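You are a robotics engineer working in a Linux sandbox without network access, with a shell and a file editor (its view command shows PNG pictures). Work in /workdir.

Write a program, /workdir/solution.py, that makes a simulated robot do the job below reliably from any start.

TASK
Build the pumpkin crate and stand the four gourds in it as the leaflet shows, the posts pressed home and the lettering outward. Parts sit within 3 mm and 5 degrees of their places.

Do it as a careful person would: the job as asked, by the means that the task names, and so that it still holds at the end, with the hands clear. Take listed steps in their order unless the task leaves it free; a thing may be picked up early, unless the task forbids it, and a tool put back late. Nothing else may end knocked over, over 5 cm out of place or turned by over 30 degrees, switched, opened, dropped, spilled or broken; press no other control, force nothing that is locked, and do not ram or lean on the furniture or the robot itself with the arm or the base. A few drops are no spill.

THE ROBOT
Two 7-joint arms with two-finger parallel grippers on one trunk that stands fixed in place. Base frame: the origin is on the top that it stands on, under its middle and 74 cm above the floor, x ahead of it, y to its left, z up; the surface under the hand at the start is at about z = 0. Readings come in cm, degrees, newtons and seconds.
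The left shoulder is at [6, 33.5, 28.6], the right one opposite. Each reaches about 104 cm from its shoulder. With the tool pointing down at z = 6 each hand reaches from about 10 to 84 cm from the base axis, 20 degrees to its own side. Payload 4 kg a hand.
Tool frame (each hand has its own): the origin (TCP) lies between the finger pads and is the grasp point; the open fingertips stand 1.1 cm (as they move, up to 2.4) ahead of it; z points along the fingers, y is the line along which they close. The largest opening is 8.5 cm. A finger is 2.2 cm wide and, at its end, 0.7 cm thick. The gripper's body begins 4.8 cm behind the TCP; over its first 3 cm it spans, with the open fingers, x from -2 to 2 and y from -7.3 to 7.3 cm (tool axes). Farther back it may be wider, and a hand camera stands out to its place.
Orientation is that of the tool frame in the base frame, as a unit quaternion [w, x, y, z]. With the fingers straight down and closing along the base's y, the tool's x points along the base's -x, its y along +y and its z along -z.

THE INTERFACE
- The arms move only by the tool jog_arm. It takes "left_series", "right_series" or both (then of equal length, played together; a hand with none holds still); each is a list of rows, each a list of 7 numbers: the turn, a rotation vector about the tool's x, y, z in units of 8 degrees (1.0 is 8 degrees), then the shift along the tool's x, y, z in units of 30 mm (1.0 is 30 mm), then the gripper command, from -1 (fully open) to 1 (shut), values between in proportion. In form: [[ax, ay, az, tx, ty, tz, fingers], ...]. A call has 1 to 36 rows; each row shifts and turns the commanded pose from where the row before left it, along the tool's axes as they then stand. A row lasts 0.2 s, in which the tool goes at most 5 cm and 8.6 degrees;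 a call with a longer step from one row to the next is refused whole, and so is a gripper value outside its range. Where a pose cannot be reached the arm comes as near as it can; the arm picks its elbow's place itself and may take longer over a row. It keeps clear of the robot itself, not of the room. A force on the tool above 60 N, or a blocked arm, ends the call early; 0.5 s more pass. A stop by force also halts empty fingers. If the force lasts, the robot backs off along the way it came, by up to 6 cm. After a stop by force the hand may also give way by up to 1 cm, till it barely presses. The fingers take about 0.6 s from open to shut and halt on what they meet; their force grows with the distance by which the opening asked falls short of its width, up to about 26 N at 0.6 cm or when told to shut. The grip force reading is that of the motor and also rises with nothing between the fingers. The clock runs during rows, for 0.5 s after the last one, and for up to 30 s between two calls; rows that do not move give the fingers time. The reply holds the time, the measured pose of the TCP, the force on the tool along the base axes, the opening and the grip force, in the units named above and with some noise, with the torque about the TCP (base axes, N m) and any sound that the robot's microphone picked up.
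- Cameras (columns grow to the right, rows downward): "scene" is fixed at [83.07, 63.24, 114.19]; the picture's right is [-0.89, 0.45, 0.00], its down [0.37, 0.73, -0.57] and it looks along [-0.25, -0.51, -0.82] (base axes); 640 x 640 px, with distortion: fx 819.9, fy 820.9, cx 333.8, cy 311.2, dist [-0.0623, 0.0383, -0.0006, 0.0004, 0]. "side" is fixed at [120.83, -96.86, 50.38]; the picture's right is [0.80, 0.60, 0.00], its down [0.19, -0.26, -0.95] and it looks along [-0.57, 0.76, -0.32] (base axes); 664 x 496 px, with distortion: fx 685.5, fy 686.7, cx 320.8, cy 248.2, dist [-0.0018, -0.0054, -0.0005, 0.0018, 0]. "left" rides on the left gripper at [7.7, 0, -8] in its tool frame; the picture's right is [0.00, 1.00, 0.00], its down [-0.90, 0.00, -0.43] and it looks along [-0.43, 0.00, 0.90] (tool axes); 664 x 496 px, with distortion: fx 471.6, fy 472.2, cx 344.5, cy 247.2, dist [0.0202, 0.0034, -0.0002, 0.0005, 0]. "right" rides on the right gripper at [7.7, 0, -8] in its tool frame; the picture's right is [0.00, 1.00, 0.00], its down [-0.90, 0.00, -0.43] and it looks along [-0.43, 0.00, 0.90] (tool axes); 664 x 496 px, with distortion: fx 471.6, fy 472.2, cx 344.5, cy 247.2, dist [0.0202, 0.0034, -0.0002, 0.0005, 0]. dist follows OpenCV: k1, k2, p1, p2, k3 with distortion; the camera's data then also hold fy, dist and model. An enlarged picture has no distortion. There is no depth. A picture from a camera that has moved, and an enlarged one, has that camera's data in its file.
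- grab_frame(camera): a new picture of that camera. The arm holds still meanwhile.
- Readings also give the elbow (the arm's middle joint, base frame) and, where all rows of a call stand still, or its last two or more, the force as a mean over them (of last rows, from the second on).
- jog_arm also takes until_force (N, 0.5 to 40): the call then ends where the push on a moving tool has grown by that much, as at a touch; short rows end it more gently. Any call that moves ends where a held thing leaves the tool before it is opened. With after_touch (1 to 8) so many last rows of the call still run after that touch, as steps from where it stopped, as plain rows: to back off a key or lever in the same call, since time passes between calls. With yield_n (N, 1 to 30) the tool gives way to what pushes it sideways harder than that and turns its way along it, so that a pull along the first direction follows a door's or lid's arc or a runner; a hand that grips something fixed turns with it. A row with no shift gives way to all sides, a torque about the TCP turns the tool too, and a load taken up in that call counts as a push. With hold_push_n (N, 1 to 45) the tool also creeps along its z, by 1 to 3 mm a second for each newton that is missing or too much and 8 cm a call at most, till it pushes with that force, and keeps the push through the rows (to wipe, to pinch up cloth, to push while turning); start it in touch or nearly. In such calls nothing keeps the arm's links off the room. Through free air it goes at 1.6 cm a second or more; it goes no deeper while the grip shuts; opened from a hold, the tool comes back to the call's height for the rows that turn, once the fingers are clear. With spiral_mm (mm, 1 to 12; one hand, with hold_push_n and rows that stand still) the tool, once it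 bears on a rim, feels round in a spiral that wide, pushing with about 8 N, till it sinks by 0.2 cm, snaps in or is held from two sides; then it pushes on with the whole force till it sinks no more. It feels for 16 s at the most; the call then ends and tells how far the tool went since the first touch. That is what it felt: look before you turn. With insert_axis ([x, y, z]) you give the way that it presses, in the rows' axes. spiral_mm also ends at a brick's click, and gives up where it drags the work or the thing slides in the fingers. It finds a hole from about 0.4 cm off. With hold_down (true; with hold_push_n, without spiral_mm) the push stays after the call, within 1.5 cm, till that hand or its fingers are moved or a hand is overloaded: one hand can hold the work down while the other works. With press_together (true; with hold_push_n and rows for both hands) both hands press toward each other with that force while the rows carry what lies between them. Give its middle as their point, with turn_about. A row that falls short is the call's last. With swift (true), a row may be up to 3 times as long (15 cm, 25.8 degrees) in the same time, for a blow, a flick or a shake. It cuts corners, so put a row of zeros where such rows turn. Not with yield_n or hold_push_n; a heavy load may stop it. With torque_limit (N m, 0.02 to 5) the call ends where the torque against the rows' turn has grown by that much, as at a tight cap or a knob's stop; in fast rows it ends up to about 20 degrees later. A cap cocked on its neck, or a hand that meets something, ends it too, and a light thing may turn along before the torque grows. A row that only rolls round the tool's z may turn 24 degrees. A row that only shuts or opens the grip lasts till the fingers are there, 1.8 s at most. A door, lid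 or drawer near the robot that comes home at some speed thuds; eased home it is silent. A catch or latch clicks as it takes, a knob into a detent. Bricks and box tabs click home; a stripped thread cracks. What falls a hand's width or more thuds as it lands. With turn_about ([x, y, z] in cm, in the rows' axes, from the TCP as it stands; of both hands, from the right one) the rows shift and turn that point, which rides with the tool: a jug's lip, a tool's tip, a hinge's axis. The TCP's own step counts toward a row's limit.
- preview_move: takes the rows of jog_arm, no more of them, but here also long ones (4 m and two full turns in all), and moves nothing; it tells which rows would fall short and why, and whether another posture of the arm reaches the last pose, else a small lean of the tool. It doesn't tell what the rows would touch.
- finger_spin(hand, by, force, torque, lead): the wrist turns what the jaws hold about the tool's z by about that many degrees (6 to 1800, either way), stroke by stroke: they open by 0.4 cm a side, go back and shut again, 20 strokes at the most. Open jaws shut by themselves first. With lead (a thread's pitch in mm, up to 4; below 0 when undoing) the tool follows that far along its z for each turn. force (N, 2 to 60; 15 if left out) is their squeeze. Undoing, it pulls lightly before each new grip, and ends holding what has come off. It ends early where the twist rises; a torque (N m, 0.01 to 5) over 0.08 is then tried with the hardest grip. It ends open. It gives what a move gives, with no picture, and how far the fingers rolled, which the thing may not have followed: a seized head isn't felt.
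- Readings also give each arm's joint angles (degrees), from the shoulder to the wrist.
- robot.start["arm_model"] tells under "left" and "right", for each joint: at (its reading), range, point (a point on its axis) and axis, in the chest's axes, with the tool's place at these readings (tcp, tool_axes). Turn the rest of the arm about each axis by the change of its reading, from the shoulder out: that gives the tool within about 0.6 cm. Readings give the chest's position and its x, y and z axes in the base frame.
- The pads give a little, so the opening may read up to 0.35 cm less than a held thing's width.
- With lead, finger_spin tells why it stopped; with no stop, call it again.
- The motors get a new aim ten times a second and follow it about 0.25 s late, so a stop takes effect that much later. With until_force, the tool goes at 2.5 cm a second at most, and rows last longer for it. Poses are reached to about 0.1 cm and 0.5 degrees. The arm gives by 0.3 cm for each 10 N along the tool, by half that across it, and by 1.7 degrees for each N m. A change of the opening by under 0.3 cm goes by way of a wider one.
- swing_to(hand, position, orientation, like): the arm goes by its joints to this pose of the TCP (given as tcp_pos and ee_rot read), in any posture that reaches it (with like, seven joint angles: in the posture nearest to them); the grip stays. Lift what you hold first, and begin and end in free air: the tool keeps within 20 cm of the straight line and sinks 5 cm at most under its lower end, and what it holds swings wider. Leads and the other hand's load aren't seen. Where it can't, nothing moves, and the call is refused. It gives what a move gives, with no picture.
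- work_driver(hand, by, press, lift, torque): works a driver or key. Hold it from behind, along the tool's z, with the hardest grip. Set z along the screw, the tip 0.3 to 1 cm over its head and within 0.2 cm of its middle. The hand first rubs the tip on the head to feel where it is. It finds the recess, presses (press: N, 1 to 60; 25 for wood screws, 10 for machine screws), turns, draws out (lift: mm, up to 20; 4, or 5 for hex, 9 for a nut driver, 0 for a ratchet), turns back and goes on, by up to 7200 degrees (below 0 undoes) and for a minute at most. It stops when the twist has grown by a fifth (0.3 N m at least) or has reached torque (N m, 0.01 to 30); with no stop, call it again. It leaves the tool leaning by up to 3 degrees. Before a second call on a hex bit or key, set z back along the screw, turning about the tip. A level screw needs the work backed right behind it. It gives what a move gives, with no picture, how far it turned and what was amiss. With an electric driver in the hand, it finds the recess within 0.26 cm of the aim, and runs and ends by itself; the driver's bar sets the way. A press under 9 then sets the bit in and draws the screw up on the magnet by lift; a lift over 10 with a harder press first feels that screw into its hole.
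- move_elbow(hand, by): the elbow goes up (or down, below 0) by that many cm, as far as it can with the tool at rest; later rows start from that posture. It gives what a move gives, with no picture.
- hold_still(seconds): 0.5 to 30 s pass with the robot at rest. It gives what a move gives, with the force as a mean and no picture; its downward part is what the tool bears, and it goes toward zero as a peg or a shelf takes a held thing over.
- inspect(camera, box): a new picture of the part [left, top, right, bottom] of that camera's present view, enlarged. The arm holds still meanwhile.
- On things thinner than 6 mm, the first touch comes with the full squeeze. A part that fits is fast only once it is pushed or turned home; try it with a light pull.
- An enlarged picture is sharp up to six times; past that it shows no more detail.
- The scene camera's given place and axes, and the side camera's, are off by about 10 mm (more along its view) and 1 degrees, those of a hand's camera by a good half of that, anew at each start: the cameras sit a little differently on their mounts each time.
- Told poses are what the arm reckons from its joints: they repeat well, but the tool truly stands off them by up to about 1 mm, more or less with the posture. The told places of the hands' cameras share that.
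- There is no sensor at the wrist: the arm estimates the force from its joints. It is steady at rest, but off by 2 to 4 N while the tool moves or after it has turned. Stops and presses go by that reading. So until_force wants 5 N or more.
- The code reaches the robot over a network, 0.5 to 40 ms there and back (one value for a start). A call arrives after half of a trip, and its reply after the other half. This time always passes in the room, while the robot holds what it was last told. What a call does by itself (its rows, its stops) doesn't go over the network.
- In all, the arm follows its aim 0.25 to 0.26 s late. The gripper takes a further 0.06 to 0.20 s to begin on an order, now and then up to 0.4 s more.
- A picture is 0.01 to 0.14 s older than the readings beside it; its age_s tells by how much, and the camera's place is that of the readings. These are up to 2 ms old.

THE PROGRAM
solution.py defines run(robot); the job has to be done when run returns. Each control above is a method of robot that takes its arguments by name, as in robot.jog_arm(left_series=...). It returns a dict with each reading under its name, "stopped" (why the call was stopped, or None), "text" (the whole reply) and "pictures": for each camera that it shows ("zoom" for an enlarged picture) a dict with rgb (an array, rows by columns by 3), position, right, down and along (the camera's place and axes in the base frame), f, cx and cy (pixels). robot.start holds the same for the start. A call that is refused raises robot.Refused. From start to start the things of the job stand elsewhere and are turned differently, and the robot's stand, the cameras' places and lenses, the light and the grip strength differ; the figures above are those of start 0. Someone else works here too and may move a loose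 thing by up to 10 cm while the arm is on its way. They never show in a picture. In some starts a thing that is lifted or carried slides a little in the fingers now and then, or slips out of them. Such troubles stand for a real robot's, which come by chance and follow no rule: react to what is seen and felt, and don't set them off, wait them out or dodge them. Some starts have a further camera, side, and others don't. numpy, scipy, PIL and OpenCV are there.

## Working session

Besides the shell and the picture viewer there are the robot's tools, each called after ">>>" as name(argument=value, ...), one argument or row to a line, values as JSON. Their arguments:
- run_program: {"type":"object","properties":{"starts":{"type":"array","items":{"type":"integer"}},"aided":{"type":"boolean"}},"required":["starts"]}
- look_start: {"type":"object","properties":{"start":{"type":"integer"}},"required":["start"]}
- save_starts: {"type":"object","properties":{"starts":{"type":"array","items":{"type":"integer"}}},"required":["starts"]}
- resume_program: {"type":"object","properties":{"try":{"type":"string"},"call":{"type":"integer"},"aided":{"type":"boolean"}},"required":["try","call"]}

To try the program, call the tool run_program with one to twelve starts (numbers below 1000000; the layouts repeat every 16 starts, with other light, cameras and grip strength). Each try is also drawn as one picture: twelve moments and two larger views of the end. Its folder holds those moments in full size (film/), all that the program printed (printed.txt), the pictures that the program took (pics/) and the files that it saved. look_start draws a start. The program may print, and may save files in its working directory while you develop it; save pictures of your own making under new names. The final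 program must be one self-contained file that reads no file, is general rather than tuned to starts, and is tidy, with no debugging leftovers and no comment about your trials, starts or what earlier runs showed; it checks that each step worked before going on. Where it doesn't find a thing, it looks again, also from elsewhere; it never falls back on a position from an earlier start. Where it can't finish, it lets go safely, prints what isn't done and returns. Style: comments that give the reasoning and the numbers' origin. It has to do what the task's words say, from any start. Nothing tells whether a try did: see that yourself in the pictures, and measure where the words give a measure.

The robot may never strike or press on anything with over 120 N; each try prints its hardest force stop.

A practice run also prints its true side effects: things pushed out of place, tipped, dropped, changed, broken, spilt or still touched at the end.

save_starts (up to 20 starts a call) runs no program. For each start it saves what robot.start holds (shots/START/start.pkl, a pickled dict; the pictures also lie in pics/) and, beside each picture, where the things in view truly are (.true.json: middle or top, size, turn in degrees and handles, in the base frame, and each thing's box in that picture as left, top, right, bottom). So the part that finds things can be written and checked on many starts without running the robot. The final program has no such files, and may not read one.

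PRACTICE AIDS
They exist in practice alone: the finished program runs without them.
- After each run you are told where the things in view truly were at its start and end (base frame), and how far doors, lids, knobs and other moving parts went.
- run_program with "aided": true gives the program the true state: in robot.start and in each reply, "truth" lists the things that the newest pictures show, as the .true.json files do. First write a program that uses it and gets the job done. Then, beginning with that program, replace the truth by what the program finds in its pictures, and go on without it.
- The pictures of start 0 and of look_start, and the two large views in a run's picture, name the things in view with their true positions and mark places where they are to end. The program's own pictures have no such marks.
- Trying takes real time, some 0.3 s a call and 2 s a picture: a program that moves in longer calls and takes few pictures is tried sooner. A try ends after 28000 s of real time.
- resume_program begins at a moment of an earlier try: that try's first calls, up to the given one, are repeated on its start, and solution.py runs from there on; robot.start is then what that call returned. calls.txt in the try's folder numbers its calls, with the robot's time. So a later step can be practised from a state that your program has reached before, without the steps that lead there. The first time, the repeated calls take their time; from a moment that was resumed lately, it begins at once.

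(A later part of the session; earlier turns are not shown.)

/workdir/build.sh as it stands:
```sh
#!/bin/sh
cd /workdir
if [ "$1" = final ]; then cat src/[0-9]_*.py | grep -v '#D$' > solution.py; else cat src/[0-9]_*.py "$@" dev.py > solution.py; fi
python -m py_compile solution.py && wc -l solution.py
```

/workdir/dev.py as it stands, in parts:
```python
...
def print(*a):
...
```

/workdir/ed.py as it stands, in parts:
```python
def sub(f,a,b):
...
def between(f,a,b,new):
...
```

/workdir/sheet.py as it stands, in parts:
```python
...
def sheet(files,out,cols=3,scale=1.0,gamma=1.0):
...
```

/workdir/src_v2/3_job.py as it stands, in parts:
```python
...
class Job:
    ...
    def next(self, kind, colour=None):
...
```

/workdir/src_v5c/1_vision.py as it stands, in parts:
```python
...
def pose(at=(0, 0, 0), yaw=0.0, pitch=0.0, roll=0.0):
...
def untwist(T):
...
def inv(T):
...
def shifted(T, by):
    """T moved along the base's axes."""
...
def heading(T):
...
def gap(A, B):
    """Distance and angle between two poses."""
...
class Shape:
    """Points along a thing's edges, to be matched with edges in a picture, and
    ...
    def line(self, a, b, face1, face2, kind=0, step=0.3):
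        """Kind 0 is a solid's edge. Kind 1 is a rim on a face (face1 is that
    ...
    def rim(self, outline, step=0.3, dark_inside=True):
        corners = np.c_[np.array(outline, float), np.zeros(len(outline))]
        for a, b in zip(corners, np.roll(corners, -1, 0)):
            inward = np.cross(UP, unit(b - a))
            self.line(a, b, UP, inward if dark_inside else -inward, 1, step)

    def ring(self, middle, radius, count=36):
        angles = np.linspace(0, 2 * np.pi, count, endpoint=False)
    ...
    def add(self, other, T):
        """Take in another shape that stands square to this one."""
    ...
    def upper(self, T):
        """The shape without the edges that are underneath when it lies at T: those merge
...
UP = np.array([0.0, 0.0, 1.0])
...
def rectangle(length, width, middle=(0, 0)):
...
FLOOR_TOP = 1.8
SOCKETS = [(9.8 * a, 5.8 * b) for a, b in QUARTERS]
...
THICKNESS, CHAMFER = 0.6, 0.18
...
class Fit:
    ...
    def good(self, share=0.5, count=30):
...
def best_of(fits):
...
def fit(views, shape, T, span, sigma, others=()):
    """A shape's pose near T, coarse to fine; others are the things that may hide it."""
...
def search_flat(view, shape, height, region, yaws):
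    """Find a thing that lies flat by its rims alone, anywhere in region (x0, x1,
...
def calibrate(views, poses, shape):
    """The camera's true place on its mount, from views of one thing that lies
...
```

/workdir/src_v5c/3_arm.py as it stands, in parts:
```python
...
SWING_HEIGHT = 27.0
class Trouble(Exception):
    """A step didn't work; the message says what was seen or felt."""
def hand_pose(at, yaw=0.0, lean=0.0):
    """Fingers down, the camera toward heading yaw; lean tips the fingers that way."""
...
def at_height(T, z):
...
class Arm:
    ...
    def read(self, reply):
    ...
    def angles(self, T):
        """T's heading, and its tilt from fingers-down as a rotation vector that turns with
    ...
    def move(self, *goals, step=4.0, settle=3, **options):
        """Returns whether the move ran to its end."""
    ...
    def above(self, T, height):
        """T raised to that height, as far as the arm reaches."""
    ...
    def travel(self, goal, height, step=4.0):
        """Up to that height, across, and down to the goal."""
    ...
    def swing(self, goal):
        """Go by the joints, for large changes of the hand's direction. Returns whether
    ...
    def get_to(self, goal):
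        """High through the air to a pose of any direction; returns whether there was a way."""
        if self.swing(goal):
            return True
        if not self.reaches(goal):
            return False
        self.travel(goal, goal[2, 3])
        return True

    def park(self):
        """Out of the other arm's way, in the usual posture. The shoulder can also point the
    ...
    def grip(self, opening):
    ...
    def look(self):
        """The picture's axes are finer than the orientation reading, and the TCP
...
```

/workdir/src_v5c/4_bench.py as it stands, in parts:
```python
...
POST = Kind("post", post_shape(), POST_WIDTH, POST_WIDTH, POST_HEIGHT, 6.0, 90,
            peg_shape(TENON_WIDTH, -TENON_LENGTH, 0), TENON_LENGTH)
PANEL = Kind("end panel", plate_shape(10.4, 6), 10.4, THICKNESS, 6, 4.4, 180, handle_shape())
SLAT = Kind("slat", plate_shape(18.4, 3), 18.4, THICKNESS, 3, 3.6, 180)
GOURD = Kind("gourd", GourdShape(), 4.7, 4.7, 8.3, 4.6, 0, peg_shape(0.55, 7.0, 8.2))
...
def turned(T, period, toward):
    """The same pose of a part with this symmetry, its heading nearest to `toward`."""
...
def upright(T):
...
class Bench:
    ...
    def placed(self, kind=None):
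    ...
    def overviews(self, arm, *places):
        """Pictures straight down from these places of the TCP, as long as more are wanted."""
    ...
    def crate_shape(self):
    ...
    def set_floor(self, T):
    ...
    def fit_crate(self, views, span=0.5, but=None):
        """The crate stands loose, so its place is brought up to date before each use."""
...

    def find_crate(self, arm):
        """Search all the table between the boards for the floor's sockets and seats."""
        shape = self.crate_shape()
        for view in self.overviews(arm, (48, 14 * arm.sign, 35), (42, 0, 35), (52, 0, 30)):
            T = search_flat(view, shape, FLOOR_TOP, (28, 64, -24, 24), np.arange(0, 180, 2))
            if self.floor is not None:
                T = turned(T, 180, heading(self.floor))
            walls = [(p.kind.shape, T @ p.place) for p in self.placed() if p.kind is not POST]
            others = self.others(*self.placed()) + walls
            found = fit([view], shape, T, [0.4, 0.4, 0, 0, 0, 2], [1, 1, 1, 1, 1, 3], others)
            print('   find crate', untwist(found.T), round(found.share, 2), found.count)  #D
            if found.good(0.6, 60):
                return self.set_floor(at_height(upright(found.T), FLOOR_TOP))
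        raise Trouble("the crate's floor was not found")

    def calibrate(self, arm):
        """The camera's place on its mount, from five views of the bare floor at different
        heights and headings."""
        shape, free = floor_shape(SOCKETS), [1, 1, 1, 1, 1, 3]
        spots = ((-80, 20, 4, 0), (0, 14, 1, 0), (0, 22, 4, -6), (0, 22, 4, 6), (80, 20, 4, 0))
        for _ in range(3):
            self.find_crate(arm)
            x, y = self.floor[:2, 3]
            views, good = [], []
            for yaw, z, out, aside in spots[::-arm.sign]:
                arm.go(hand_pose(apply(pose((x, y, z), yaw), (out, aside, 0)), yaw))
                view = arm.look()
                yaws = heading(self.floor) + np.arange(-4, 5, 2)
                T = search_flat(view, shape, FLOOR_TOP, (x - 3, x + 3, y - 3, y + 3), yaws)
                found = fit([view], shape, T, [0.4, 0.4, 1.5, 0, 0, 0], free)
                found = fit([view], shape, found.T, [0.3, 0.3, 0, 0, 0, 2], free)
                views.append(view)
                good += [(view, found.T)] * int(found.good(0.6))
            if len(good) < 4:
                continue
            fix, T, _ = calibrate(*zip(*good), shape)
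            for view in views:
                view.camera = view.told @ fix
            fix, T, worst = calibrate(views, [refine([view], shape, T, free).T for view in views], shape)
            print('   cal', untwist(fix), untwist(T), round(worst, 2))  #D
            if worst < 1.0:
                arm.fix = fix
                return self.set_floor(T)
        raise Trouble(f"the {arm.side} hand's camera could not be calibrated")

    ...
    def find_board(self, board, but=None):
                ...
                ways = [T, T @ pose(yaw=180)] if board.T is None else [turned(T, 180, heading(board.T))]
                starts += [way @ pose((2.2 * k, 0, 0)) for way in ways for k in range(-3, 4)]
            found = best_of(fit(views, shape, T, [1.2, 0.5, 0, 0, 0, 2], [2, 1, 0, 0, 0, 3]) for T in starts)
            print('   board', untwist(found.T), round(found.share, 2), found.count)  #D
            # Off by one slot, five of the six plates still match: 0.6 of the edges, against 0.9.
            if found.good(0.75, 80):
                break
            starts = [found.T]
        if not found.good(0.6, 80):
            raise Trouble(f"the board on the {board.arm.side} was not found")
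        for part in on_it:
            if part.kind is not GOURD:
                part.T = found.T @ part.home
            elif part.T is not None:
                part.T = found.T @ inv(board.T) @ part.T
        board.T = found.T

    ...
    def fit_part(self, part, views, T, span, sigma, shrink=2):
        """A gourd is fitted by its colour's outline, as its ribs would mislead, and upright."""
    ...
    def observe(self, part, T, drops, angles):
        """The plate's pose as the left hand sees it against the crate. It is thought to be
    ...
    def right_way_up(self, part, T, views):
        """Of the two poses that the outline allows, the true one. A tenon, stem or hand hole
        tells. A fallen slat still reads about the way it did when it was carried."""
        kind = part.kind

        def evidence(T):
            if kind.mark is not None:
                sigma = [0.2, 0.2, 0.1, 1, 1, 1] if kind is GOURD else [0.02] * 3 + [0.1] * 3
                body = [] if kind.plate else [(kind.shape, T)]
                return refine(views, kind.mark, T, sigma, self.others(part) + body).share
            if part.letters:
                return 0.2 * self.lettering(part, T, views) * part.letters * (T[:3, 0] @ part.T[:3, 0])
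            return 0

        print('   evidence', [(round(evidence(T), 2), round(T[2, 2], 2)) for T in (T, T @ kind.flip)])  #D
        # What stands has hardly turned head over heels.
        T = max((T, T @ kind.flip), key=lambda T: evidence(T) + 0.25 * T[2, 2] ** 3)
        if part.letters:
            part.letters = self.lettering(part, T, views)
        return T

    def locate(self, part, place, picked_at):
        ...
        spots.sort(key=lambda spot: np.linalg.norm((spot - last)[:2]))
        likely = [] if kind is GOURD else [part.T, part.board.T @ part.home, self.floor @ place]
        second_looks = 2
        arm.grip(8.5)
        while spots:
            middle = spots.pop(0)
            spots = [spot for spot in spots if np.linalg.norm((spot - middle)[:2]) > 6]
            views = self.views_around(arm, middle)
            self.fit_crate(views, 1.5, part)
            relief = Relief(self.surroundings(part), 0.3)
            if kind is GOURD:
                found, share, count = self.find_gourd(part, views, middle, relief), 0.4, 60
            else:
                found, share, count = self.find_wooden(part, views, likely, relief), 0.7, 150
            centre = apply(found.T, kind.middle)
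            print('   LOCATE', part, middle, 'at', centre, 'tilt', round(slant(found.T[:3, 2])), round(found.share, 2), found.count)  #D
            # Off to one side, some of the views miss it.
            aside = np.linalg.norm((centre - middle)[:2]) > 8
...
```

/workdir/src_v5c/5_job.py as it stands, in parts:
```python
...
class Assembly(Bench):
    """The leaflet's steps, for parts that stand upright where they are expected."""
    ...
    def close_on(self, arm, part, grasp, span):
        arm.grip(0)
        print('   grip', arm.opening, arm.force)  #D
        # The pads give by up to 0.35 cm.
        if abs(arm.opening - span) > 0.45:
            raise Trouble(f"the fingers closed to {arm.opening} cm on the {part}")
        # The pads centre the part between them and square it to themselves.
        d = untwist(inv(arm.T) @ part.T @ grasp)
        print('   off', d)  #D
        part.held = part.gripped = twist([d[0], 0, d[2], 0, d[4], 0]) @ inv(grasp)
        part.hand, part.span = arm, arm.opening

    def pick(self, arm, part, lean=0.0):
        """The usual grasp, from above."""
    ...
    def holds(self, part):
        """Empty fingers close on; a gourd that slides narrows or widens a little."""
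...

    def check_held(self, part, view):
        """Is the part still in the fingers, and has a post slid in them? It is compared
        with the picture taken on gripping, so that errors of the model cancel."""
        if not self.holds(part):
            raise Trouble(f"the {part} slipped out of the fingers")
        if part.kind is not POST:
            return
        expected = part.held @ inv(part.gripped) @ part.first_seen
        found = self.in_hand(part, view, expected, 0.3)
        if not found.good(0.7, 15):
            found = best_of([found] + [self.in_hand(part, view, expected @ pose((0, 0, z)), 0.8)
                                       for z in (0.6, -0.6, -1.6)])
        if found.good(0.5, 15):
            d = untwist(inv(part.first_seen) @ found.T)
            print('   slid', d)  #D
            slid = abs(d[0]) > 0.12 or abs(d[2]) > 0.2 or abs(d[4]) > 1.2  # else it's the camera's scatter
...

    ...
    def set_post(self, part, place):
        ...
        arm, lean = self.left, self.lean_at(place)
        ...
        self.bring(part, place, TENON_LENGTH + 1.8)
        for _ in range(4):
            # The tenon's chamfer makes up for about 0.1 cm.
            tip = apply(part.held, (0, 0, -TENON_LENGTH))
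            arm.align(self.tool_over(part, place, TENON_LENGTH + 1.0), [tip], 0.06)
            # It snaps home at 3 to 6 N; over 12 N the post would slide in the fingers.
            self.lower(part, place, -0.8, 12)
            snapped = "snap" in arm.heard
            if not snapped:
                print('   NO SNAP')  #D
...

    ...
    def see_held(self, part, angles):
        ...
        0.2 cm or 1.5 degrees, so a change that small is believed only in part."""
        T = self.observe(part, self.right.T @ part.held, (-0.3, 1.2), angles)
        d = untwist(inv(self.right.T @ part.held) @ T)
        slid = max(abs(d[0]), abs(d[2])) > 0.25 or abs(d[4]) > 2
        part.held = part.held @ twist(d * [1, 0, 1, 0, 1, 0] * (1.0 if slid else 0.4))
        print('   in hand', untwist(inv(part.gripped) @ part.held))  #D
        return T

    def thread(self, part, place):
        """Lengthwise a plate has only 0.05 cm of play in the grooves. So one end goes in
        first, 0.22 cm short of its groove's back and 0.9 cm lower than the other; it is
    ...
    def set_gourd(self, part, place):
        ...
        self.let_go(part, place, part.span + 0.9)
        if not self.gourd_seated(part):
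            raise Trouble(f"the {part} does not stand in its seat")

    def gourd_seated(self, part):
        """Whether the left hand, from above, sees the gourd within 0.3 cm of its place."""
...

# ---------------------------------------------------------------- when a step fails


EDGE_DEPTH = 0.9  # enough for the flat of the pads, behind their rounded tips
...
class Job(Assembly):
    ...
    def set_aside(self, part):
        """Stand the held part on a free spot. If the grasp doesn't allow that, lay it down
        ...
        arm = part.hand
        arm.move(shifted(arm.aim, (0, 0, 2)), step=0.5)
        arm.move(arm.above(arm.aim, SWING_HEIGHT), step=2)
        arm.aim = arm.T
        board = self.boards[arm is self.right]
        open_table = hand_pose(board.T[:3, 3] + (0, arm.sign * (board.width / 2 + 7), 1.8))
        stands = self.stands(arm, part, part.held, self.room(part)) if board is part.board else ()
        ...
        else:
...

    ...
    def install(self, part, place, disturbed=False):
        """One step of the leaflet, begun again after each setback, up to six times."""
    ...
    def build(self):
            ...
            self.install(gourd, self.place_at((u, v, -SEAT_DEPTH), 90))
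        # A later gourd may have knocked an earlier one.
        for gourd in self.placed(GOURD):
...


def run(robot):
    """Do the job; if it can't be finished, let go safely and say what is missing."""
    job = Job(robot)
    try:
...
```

```bash
cd /workdir && cat ed.py && cat > p1.py <<'E'
from ed import *
sub(1,'''            self.line(a, b, UP, inward if dark_inside else -inward, 1, step)
''','''            self.line(a, b, UP, inward if dark_inside else -inward, 1, step)
        return self
''')
between(4,'    def find_crate(self, arm):','    def calibrate(self, arm):','''    def find_crate(self, arm):
        """Search all the table between the boards for the floor's sockets and seats, and for
        the walls' dark outline, which remains when gourds cover those."""
        shape = self.crate_shape()
        searches = [(shape, FLOOR_TOP, 0.4)]
        if self.placed(SLAT):
            outline = Shape().rim(rectangle(*(2 * np.array(SOCKETS[0]) + THICKNESS)))
            searches.append((outline, FLOOR_TOP + PANEL.top, 1.4))

        def search(view, marks, height, span):
            T = at_height(search_flat(view, marks, height, (28, 64, -24, 24), np.arange(0, 180, 2)), FLOOR_TOP)
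            if self.floor is not None:
                T = turned(T, 180, heading(self.floor))
            inside = [(p.kind.shape, T @ p.place) for p in self.placed() if p.kind is not POST]
            others = self.others(*self.placed()) + inside
            return fit([view], shape, T, [span, span, 0, 0, 0, 5 * span], [1, 1, 1, 1, 1, 3], others)

        for view in self.overviews(arm, (48, 14 * arm.sign, 35), (42, 0, 35), (52, 0, 30)):
            found = best_of(search(view, *marks) for marks in searches)
            print('   find crate', untwist(found.T), round(found.share, 2), found.count)  #D
            if found.good(0.6, 60):
                return self.set_floor(at_height(upright(found.T), FLOOR_TOP))
        raise Trouble("the crate's floor was not found")

''')
sub(4,'''        if not found.good(0.6, 80):
            raise Trouble(f"the board''','''        # A fallen part may hide or tilt the others; less will do if the board hasn't moved.
        unmoved = board.T is not None and gap(found.T, board.T)[0] < 0.5
        if not found.good(0.35 if unmoved else 0.6, 80):
            raise Trouble(f"the board''')
sub(4,'''        # What stands has hardly turned head over heels.
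        T = max((T, T @ kind.flip), key=lambda T: evidence(T) + 0.25 * T[2, 2] ** 3)''','''        # What stands has hardly turned head over heels, and it may stand on its mark and hide it.
        T = max((T, T @ kind.flip), key=lambda T: evidence(T) + 0.4 * T[2, 2] ** 3)''')
sub(4,'''            self.fit_crate(views, 1.5, part)
''','''            # The fall or the fingers may have shoved the crate.
            if not self.fit_crate(views, 1.5, part) and np.linalg.norm((middle - self.floor[:3, 3])[:2]) < 15:
                self.find_crate(arm)
''')
sub(3,'''        if self.swing(goal):
            return True
        if not self.reaches''','''        if self.swing(goal):
            return True
        # A wrist that is turned far round may have to unwind first.
        if abs(self.angles(self.aim)[0]) > 90 and self.swing(hand_pose(self.aim[:3, 3])) and self.swing(goal):
            return True
        if not self.reaches''')
sub(5,'''        # The pads give by up to 0.35 cm.
        if abs(arm.opening - span) > 0.45:''','''        # The pads give by up to 0.35 cm, and a gourd that is gripped askew may turn square.
        if not (GOURD.width if part.kind is GOURD else span) - 0.45 < arm.opening < span + 0.45:''')
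sub(5,'''    def check_held(self, part, view):
        """Is the part still in the fingers, and has a post slid in them? It is compared
        with the picture taken on gripping, so that errors of the model cancel."""
        if not self.holds(part):
            raise Trouble(f"the {part} slipped out of the fingers")
''','''    def check_grip(self, part):
        if not self.holds(part):
            raise Trouble(f"the {part} slipped out of the fingers")

    def check_held(self, part, view):
        """Is the part still in the fingers, and has a post slid in them? It is compared
        with the picture taken on gripping, so that errors of the model cancel."""
        self.check_grip(part)
''')
sub(5,'''        if not self.holds(part):
            raise Trouble(f"the {part} slipped out of the fingers")
        part.T = right.T @ part.held''','''        self.check_grip(part)
        part.T = right.T @ part.held''')
sub(5,'''        T = self.observe(part, self.right.T @ part.held, (-0.3, 1.2), angles)
''','''        self.check_grip(part)
        T = self.observe(part, self.right.T @ part.held, (-0.3, 1.2), angles)
''')
sub(5,'''untwist(inv(part.gripped) @ part.held))  #D
        return T''','''untwist(inv(part.gripped) @ part.held))  #D
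        # To make up for more, the hand would have to lean till the elbow nears the wall.
        if gap(part.gripped, part.held)[1] > 40:
            raise Trouble(f"the {part} hangs askew in the fingers")
        return T''')
sub(5,'''        arm.move(shifted(arm.aim, (0, 0, 2)), step=0.5)
        arm.move(arm.above(arm.aim, SWING_HEIGHT), step=2)
''','''        arm.move(shifted(arm.aim, (0, 0, 2)), step=0.5)
        self.check_grip(part)  # not a wall that was pinched along with it
        arm.move(arm.above(arm.aim, SWING_HEIGHT), step=2)
        self.check_grip(part)
''')
between(5,'        if not self.gourd_seated(part):','\n\n# ---------------------------------------------------------------- when a step fails','''        if not self.in_place(part, [self.look(arm)]):
            raise Trouble(f"the {part} does not stand in its seat")

    # ------------------------------------------------------------ the result

    def in_place(self, part, views):
        """Whether views from close above show the part in its place. A gourd can only be off
        sideways, and a post or wall only upward, which is seen to 0.2 cm."""
        if part.kind is GOURD:
            found = self.fit_part(part, views, part.T, [0.4, 0.4, 0, 0, 0, 0], [1, 1, 0, 0, 0, 0])
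            return found.good(0.35, 15) and gap(found.T, part.T)[0] < 0.3
        shape, sigma = part.kind.shape.upper(part.T), [0.1, 0.1, 1, 0.3, 1, 0.3]
        found = fit(views, shape, part.T, [0, 0, 1, 0, 0, 0], sigma, self.others(part))
        print('   in place', part, untwist(inv(part.T) @ found.T), round(found.share, 2), found.count)  #D
        painted = part.colour is None or self.painted(views, part, part.T, part.colour)
        return painted and found.good(0.45, 30) and gap(found.T, part.T)[0] < 0.4

    def first_amiss(self):
        """Look at the finished crate from above each gourd, since a later step may have undone
        an earlier one. The plain slats are hidden, but they carry the lettered ones."""
        views = {}
        for gourd in self.placed(GOURD):
            self.left.travel(gourd.T @ hand_pose((0, 0, 16)), 18)
            views[gourd] = self.look(self.left)
        shown = [p for p in self.parts if p.kind is not SLAT or p.colour]
        return next((p for p in shown if not self.in_place(p, [views[p]] if p in views else [*views.values()])), None)
''')
between(5,'        # A later gourd may have knocked an earlier one.','\n\ndef run(robot):','''        for mended in range(4):
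            part = self.first_amiss()
            if part is None:
                return self.left.park()
            self.install(part, part.place, disturbed=True)
        raise Trouble("the crate does not stay as it should")
''')
E
python p1.py && ./build.sh && sed -n '/def install/,$p' src/5_job.py
```

```text
def sub(f,a,b):
    f='/workdir/src/'+{1:'1_vision',2:'2_search',3:'3_arm',4:'4_bench',5:'5_job'}[f]+'.py'
    s=open(f).read(); assert s.count(a)==1,(f,a[:60],s.count(a)); open(f,'w').write(s.replace(a,b))
def between(f,a,b,new):
    f='/workdir/src/'+{1:'1_vision',2:'2_search',3:'3_arm',4:'4_bench',5:'5_job'}[f]+'.py'
    s=open(f).read(); assert s.count(a)==1,(a,s.count(a)); i=s.index(a); j=s.index(b,i); open(f,'w').write(s[:i]+new+s[j:])
2392 solution.py
    def install(self, part, place, disturbed=False):
        """One step of the leaflet, begun again after each setback, up to six times."""
        put_in = {POST: self.set_post, GOURD: self.set_gourd}.get(part.kind, self.set_wall)
        self.current = part
        for attempt in range(disturbed, 7):
            try:
                if attempt and self.recover(part, place):
                    return self.seat(part)
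                return put_in(part, place)
            except self.setbacks as trouble:
                print(f"Setback: {trouble}")
        part.place = None
        raise Trouble(f"the {part} could not be put in")

    def place_at(self, at, yaw):
        """A place on the floor, turned so that a hand's camera looks from the far right: there
        it is clear of the leaflet and out of the watching hand's view."""
        return inv(self.floor) @ turned(self.floor @ pose(at, yaw), 180, -35)

    def build(self):
        """The leaflet's steps, in its order."""
        self.survey()
        for socket in sorted(SOCKETS):
            self.install(self.waiting(POST)[0], self.place_at((*socket, 0), 90))
        u, v = SOCKETS[0]
        self.watch(pose((u, 0, 0)))
        for way in (1, -1):
            self.install(self.waiting(PANEL)[0], self.place_at((way * u, 0, 0), 90))
        for (colour, z), way in itertools.product(((None, 0), ("teal", SLAT.top)), (1, -1)):
            self.install(self.waiting(SLAT, colour)[0], self.place_at((0, way * v, z), 0))
        self.right.park()
        # The leaflet's view from above: green at top right and bottom left, orange between.
        for u, v in sorted(SEATS):
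            gourd = self.waiting(GOURD, "green" if u * v > 0 else "orange")[0]
            self.install(gourd, self.place_at((u, v, -SEAT_DEPTH), 90))
        for mended in range(4):
            part = self.first_amiss()
            if part is None:
                return self.left.park()
            self.install(part, part.place, disturbed=True)
        raise Trouble("the crate does not stay as it should")


def run(robot):
    """Do the job; if it can't be finished, let go safely and say what is missing."""
    job = Job(robot)
    try:
        job.build()
        print("Done: the crate is built and the gourds stand in it.")
    except job.setbacks as trouble:
        missing = [str(part) for part in job.parts if part.place is None]
        print(f"Not done: {trouble}. Not in place: {', '.join(missing)}.")
        try:
            job.empty_hands(job.current)
        except job.setbacks as trouble:
            print(f"The hands could not be cleared: {trouble}")
```

```bash
cd /workdir && cat > t35.py <<'E'
import glob,re,numpy as np
for f in sorted(glob.glob('runs/0[12]*/log.txt')):
    L=open(f).read().split('\n');fl=None
    for i,l in enumerate(L):
        m=re.search(r'find crate \[([-\d. ]+)\]',l)
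        if m: fl=np.array(m.group(1).split(),float)[:2]
        m=re.search(r'LOCATE (.*?) \[([-\d. ]+)\]',l)
        if m:
            c=[x for x in L[i-3:i] if '  crate [' in x]
            if not c: continue
            s=c[-1].split(']')[-1].split();d=np.linalg.norm(np.array(m.group(2).split(),float)[:2]-fl)
            if d<17 and float(s[0])<.7: print(f[5:-8],m.group(1),round(d),c[-1])
E
python t35.py
```

```text
Traceback (most recent call last):
  File "/workdir/t35.py", line 12, in <module>
    if d<17 and float(s[0])<.7: print(f[5:-8],m.group(1),round(d),c[-1])
                      ~^^^
IndexError: list index out of range
```

```bash
cd /workdir && sed -i 's/if d<17 and float(s\[0\])<.7/if d<17 and s and float(s[0])<.7/' t35.py && python t35.py
```

```text
Traceback (most recent call last):
  File "/workdir/t35.py", line 11, in <module>
    s=c[-1].split(']')[-1].split();d=np.linalg.norm(np.array(m.group(2).split(),float)[:2]-fl)
                                                    ~~~~~~~~~~~~~~~~~~~~~~~~~~~~~~~~~~~~~~^~~
TypeError: unsupported operand type(s) for -: 'float' and 'NoneType'
```

```bash
cd /workdir && sed -i 's/if not c: continue/if not c or fl is None: continue/' t35.py && python t35.py
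```

```text
022_start121 orange gourd 6 [637]    crate [ 0.68  0.53 -6.49] 0.44 875
022_start121 orange gourd 17 [701]    crate [ 1.26  1.08 -4.9 ] 0.31 746
022_start121 orange gourd 6 [711]    crate [ 0.63  1.13 -5.16] 0.33 959
022_start121 orange gourd 6 [735]    crate [ 0.67  1.15 -5.21] 0.31 828
022_start121 orange gourd 15 [745]    crate [ 0.58  0.92 -4.4 ] 0.32 842
022_start121 orange gourd 6 [755]    crate [ 0.65  1.16 -5.35] 0.34 989
022_start121 orange gourd 6 [779]    crate [ 0.64  1.13 -5.18] 0.34 968
022_start121 orange gourd 6 [811]    crate [ 0.7   1.24 -5.64] 0.32 886
```

```bash
cd /workdir && python - <<'E'
from ed import *
sub(4,"(middle - self.floor[:3, 3])[:2]) < 15:","(middle - self.floor[:3, 3])[:2]) < 18:")
sub(5,'''        for mended in range(4):
            part = self.first_amiss()
            if part is None:
                return self.left.park()
            self.install(part, part.place, disturbed=True)
''','''        for _ in range(4):
            part = self.first_amiss()
            if part is None:
                return self.left.park()
            print(f"Setback: the {part} is no longer in its place")
            self.install(part, part.place, disturbed=True)
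            self.right.park()
''')
E
sed -n '783,$p' runs/022_start126/log.txt | grep -E "DROPPED|Setback|LOCATE|TRUTH|TAKE|DRAG|dragged|ways|TURN|ASIDE|GOURD|grip|evidence" | sed 's/np.float64(\([^)]*\))/\1/g' | cut -c1-170
```

```text
[1084] GOURD green gourd [-4.3 -2.7]
[1092]    grip 4.84 [-0.6  0.1  0. ]
[1106] GOURD orange gourd [-4.3  2.7]
[1113]    grip 4.84 [ 0.1  0.7 -1. ]
[1118]    DROPPED [41.79 -1.39 16.86]
[1118] Setback: the left arm was dropped on purpose
[1136]    TRUTH miss [0.75 1.57 0.03] tilt 88
[1136]    LOCATE orange gourd [41.91 -1.41 15.71] at [41.02 -3.2   4.  ] tilt 96 0.56 118
[1136]    evidence [(0.32, -0.1), (0.39, 0.1)]
[1137]    ways 1.6 0 []
[1137]    ways 0.8 0 []
[1137]    DRAG 30 0.5933333333333333 [41.02 -3.2   8.75] 0.0 [3.  5.2 0. ]
[1142]    dragged [44.02  2.08  4.85] [-1.9  0.1  0.8] None
[1161]    TRUTH miss [0.71 1.62 0.03] tilt 86
[1161]    LOCATE orange gourd [44.02  2.    4.  ] at [40.92 -3.26  4.04] tilt 99 0.54 149
[1161]    evidence [(0.32, -0.16), (0.39, 0.16)]
[1162]    ways 1.6 0 []
[1162]    ways 0.8 0 []
[1162]    DRAG 30 0.6766666666666667 [40.92 -3.26  8.79] 45.00000000000001 [3.  5.2 0. ]
[1167]    dragged [43.77  2.06  6.84] [ 1.4 -1.3  0.7] None
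[1186]    TRUTH miss [0.74 1.52 0.17] tilt 93
[1186]    LOCATE orange gourd [43.92  1.93  4.04] at [40.89 -2.84  3.86] tilt 89 0.58 155
[1186]    evidence [(0.23, 0.02), (0.49, -0.02)]
[1187]    ways 1.6 0 []
[1187]    ways 0.8 0 []
[1187]    DRAG 30 0.6433333333333333 [40.89 -2.84  8.61] -45.00000000000001 [3.  5.2 0. ]
[1192]    dragged [43.92  2.1   8.93] [-1.2 -2.1  7.8] None
[1212]    TRUTH miss [0.67 1.43 0.17] tilt 98
[1212]    LOCATE orange gourd [43.89  2.36  3.86] at [43.03 -0.02  4.07] tilt 82 0.5 147
[1212]    evidence [(0.44, 0.13), (0.47, -0.13)]
[1213]    ways 1.6 22 [8.85 9.55 9.57]
[1213]    TAKE [-0.69  0.    3.21] lean 98 7.0 tool [43.08  0.06  4.78] [-20.  -0.  -0.   0.]
[1220]    grip 7.12 [ 0.9 -1.   1.7]
[1227]    ASIDE [54.64 49.15  2.76] 97.6 -0.3599999999999999 7.12 [-0.8  0.  -0.9]
[1237] Setback: the orange gourd could not be stood up
[1256]    TRUTH miss [0.78 1.58 0.06] tilt 92
[1256]    LOCATE orange gourd [54.2  45.81  2.31] at [54.95 46.31  2.31] tilt 86 0.55 164
[1256]    evidence [(0.17, 0.07), (0.59, -0.07)]
[1257]    ways 1.6 172 [0.41 0.5  0.64]
[1257]    TAKE [0.   0.   3.52] lean 70 4.7 tool [54.89 46.21  2.3 ] [-116.76    0.01   24.01    0.  ]
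[1265]    grip 4.88 [-0.5 -1.6  1.8]
[1272]    ASIDE [54.36 43.84 -0.08] 0.1 -0.07870120749295939 4.88 [ 1.9 -0.2 -0.1]
[1293]    TRUTH miss [-0.01  0.06 -0.19] tilt 0
[1293]    LOCATE orange gourd [54.36 43.85  3.32] at [54.17 43.72  3.27] tilt 3 0.58 174
[1293]    evidence [(0.42, 1.0), (0.0, -1.0)]
[1294] GOURD orange gourd [-4.3  2.7]
[1301]    grip 4.88 [-0.6 -0.6  1.5]
[1315] GOURD orange gourd [ 4.3 -2.7]
[1322]    grip 4.84 [-1.5  1.8 -0.6]
[1335] GOURD green gourd [4.3 2.7]
[1342]    grip 4.72 [-0.8  0.4  0.9]
```

```bash
cd /workdir && cat > fake2.py <<'E'


# ---- dev only: shove the crate when two gourds are in; take a slat out before the last look
_once = set()
_set_gourd, _amiss = Assembly.set_gourd, Assembly.first_amiss
def _fake_gourd(self, part, place):
    if len(self.placed(GOURD)) == 2 and 'shove' not in _once:
        _once.add('shove'); a = self.right
        self.left.park()
        panel = min(self.placed(PANEL), key=lambda p: p.T[1, 3])
        tool = panel.T @ hand_pose((0, 0, 5.5))
        a.grip(2.2); a.travel(tool, 20); a.grip(0)
        a.move(shifted(tool, (4, 1, 0)) @ pose(yaw=8), step=0.3); a.grip(2.2); a.move(at_height(a.aim, 20)); a.park()
        print('   SHOVED')
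    return _set_gourd(self, part, place)
def _fake_amiss(self):
    if 'out' not in _once:
        _once.add('out'); a = self.right
        self.left.park()
        slat = max((p for p in self.placed(SLAT) if p.colour), key=lambda p: p.T[0, 3]); T = slat.T
        a.grip(2.2); self.pick(a, slat); self.set_aside(slat); a.park(); slat.T = T
        print('   TAKEN OUT')
    return _amiss(self)
Assembly.set_gourd, Assembly.first_amiss = _fake_gourd, _fake_amiss
E
./build.sh fake2.py
```

```text
2418 solution.py
```

>>> run_program(
  starts=[130,133,139],
  aided=true,
)

```text
start 130: the program ran to its end; ended at 1823 s after 873 calls; force stops 0; side effects: none; picture: runs/023_start130/film.png
truly, at the start (base frame, cm): crate floor middle [43.0, -5.2, 0.9], turned 81.0 degrees; plain slat middle [58.1, -31.3, 2.0], turned 90.0 degrees; lettered slat middle [48.1, -31.2, 2.0], turned 90.0 degrees; crate end panel middle [38.1, -31.2, 3.5], turned 90.0 degrees; plain slat middle [53.1, -31.2, 2.0], turned 90.0 degrees; lettered slat middle [43.1, -31.2, 2.0], turned 90.0 degrees; crate end panel middle [33.1, -31.2, 3.5], turned 90.0 degrees; resin gourd middle [44.4, 19.6, 6.0], turned 90.0 degrees; resin gourd middle [44.4, 28.6, 6.0], turned 160.0 degrees; resin gourd middle [35.9, 19.6, 6.0], turned -130.0 degrees; resin gourd middle [35.8, 28.6, 6.0], turned -60.0 degrees; grooved corner post middle [58.9, 19.7, 4.6], turned 90.0 degrees; grooved corner post middle [58.8, 28.7, 4.6], turned 90.0 degrees; grooved corner post middle [52.4, 19.7, 4.6], turned 90.0 degrees; grooved corner post middle [52.3, 28.7, 4.6], turned 90.0 degrees; crate post board middle [46.9, 24.1, 0.9], turned 90.0 degrees
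truly, at the end (base frame, cm): crate floor middle [48.4, -3.7, 0.9], turned 76.0 degrees; plain slat middle [42.8, -2.3, 3.3], turned 76.0 degrees; lettered slat middle [42.8, -2.3, 6.3], turned -104.0 degrees; crate end panel middle [50.8, 5.8, 4.8], turned 166.0 degrees; plain slat middle [54.0, -5.1, 3.3], turned 76.0 degrees; lettered slat middle [54.1, -5.1, 6.3], turned 76.0 degrees; crate end panel middle [46.0, -13.2, 4.8], turned 166.0 degrees; resin gourd middle [44.7, -7.2, 5.5], turned 77.0 degrees; resin gourd middle [50.0, -8.6, 5.5], turned 146.0 degrees; resin gourd middle [46.9, 1.1, 5.5], turned -144.0 degrees; resin gourd middle [52.0, -0.1, 5.5], turned -71.0 degrees; grooved corner post middle [56.4, 4.4, 4.6], turned 76.0 degrees; grooved corner post middle [45.2, 7.2, 4.6], turned 76.0 degrees; grooved corner post middle [51.6, -14.6, 4.6], turned 76.0 degrees; grooved corner post middle [40.4, -11.8, 4.6], turned 76.0 degrees; slotted slat board middle [45.8, -31.2, 0.8], turned 90.0 degrees
Setback: the right arm was stopped in row 10 (right hand): the held thing left the tool; the commanded pose is now the measured one
Setback: the right arm was stopped in row 7 (right hand): the held thing left the tool; the commanded pose is now the measured one
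Setback: the orange gourd is not between the fingers
Setback: the teal slat is no longer in its place
Setback: the crate is not where it was
Setback: the teal slat is stuck 3.4 cm over its place
Done: the crate is built and the gourds stand in it.

start 133: the program ran to its end; ended at 92 s after 51 calls; force stops 0; side effects: none; picture: runs/023_start133/film.png
truly, at the start (base frame, cm): crate floor middle [44.8, -0.6, 0.9], turned 91.0 degrees; plain slat middle [63.5, -28.4, 2.0], turned 94.0 degrees; lettered slat middle [53.6, -29.1, 2.0], turned 94.0 degrees; crate end panel middle [43.6, -29.8, 3.5], turned 94.0 degrees; plain slat middle [58.5, -28.7, 2.0], turned 94.0 degrees; lettered slat middle [48.6, -29.5, 2.0], turned 94.0 degrees; crate end panel middle [38.6, -30.2, 3.5], turned 94.0 degrees; resin gourd middle [50.2, 20.0, 6.0], turned 93.0 degrees; resin gourd middle [49.7, 29.0, 6.0], turned 163.0 degrees; resin gourd middle [41.7, 19.6, 6.0], turned -127.0 degrees; resin gourd middle [41.2, 28.6, 6.0], turned -57.0 degrees; grooved corner post middle [64.6, 20.8, 4.6], turned 93.0 degrees; grooved corner post middle [64.1, 29.8, 4.6], turned 93.0 degrees; grooved corner post middle [58.1, 20.5, 4.6], turned 93.0 degrees; grooved corner post middle [57.7, 29.5, 4.6], turned 93.0 degrees; crate post board middle [52.4, 24.7, 0.9], turned 93.0 degrees
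truly, at the end (base frame, cm): crate floor middle [44.8, -0.6, 0.9], turned 91.0 degrees; plain slat middle [63.5, -28.4, 2.0], turned 94.0 degrees; lettered slat middle [53.6, -29.1, 2.0], turned 94.0 degrees; crate end panel middle [43.6, -29.8, 3.5], turned 94.0 degrees; plain slat middle [58.5, -28.7, 2.0], turned 94.0 degrees; lettered slat middle [48.6, -29.5, 2.0], turned 94.0 degrees; crate end panel middle [38.6, -30.2, 3.5], turned 94.0 degrees; resin gourd middle [50.2, 20.0, 6.0], turned 93.0 degrees; resin gourd middle [49.7, 29.0, 6.0], turned 163.0 degrees; resin gourd middle [41.7, 19.6, 6.0], turned -127.0 degrees; resin gourd middle [41.2, 28.6, 6.0], turned -57.0 degrees; grooved corner post middle [64.6, 20.8, 4.6], turned 93.0 degrees; grooved corner post middle [64.1, 29.8, 4.6], turned 93.0 degrees; grooved corner post middle [58.1, 20.5, 4.6], turned 93.0 degrees; grooved corner post middle [57.7, 29.5, 4.6], turned 93.0 degrees; slotted slat board middle [51.1, -29.3, 0.8], turned 94.0 degrees
Not done: the left hand's camera could not be calibrated. Not in place: post, post, post, post, end panel, end panel, slat, slat, slat, slat, orange gourd, green gourd, orange gourd, green gourd.

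start 139: the program ran to its end; ended at 2049 s after 975 calls; force stops 0; side effects: none; picture: runs/023_start139/film.png
truly, at the start (base frame, cm): crate floor middle [45.2, 10.1, 0.9], turned 106.0 degrees; plain slat middle [64.2, -19.5, 2.0], turned 89.0 degrees; lettered slat middle [54.2, -19.3, 2.0], turned 89.0 degrees; crate end panel middle [44.2, -19.1, 3.5], turned 89.0 degrees; plain slat middle [59.2, -19.4, 2.0], turned 89.0 degrees; lettered slat middle [49.2, -19.2, 2.0], turned 89.0 degrees; crate end panel middle [39.2, -18.9, 3.5], turned 89.0 degrees; resin gourd middle [49.7, 30.4, 6.0], turned 92.0 degrees; resin gourd middle [49.3, 39.4, 6.0], turned 162.0 degrees; resin gourd middle [41.2, 30.1, 6.0], turned -128.0 degrees; resin gourd middle [40.8, 39.1, 6.0], turned -58.0 degrees; grooved corner post middle [64.1, 31.0, 4.6], turned 92.0 degrees; grooved corner post middle [63.8, 40.0, 4.6], turned 92.0 degrees; grooved corner post middle [57.6, 30.8, 4.6], turned 92.0 degrees; grooved corner post middle [57.3, 39.7, 4.6], turned 92.0 degrees; crate post board middle [52.0, 35.0, 0.9], turned 92.0 degrees
truly, at the end (base frame, cm): crate floor middle [49.7, 12.7, 0.9], turned 103.0 degrees; plain slat middle [44.0, 11.3, 3.3], turned 104.0 degrees; lettered slat middle [44.0, 11.3, 6.3], turned -76.0 degrees; crate end panel middle [47.4, 22.2, 4.8], turned -166.0 degrees; plain slat middle [55.3, 14.0, 3.3], turned 103.0 degrees; lettered slat middle [50.3, -18.7, 3.0], turned -91.0 degrees; crate end panel middle [51.9, 3.1, 4.8], turned -167.0 degrees; resin gourd middle [48.0, 7.8, 5.5], turned 106.0 degrees; resin gourd middle [53.3, 9.1, 5.5], turned 175.0 degrees; resin gourd middle [46.1, 16.2, 5.5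], turned -115.0 degrees; resin gourd middle [51.1, 17.5, 5.5], turned -44.0 degrees; grooved corner post middle [53.0, 23.6, 4.6], turned 102.0 degrees; grooved corner post middle [41.7, 20.8, 4.6], turned 103.0 degrees; grooved corner post middle [57.6, 4.5, 4.6], turned 104.0 degrees; grooved corner post middle [46.3, 1.8, 4.6], turned 104.0 degrees; crate post board middle [52.0, 35.0, 0.9], turned 92.0 degrees
Setback: the teal slat is no longer in its place
Setback: the teal slat would not go into its grooves
Setback: the teal slat would not go into its grooves
Setback: the teal slat would not go into its grooves
Setback: the right arm was stopped (right hand): the held thing left the tool; the commanded pose is now the measured one
Setback: the right arm was stopped (right hand): the held thing left the tool; the commanded pose is now the measured one
Setback: the teal slat would not go into its grooves
Not done: the teal slat could not be put in. Not in place: teal slat.
```

```bash
cd /workdir; cat runs/023_start133/log.txt | grep -v swing | cut -c1-200; ls runs/023_start133/pics | grep png | tr '\n' ' '; python - <<'E'
import cv2,glob,sheet
fs=sorted(glob.glob('/workdir/runs/023_start133/pics/*left.png'))[1:7]
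sheet.sheet([cv2.imread(f) for f in fs],'/workdir/v/t.png',3,0.8)
E
grep -h ' cal ' runs/0[12]*/log.txt | awk '{print $NF}' | sort -n | awk '{a[NR]=$1} END{print NR,a[1],a[int(NR/2)],a[int(NR*.9)],a[NR-8],a[NR-5],a[NR-4],a[NR-3],a[NR]}'
```

```text
[4]    find crate [53.17 20.97  1.77  0.05 -0.31 32.36] 0.21 57
[6]    find crate [43.93 -0.5   3.63  0.29  0.34 90.35] 1.0 272
[18]    find crate [53.16 20.9   1.91  0.02  0.02 32.78] 0.21 56
[20]    find crate [43.92 -0.5   3.62  0.47  0.08 90.35] 1.0 272
[32]    find crate [53.17 20.89  1.96  0.   -0.16 32.72] 0.22 59
[34]    find crate [43.95 -0.49  3.65  0.42  0.06 90.33] 1.0 272
[44] Not done: the left hand's camera could not be calibrated. Not in place: post, post, post, post, end panel, end panel, slat, slat, slat, slat, orange gourd, green gourd, orange gourd, green gourd.
[51] real time 129
000_left.png 000_right.png 000_scene.png 000_side.png 006_left.png 009_left.png 011_left.png 014_left.png 016_left.png 018_left.png 021_left.png 023_left.png 026_left.png 028_left.png 031_left.png 033_left.png 035_left.png 038_left.png 040_left.png 043_left.png 045_left.png 048_left.png 050_left.png 052_left.png 055_left.png 162 np.float64(0.98)] 0.2 0.29 0.3 0.31 0.32 0.32 0.45
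```

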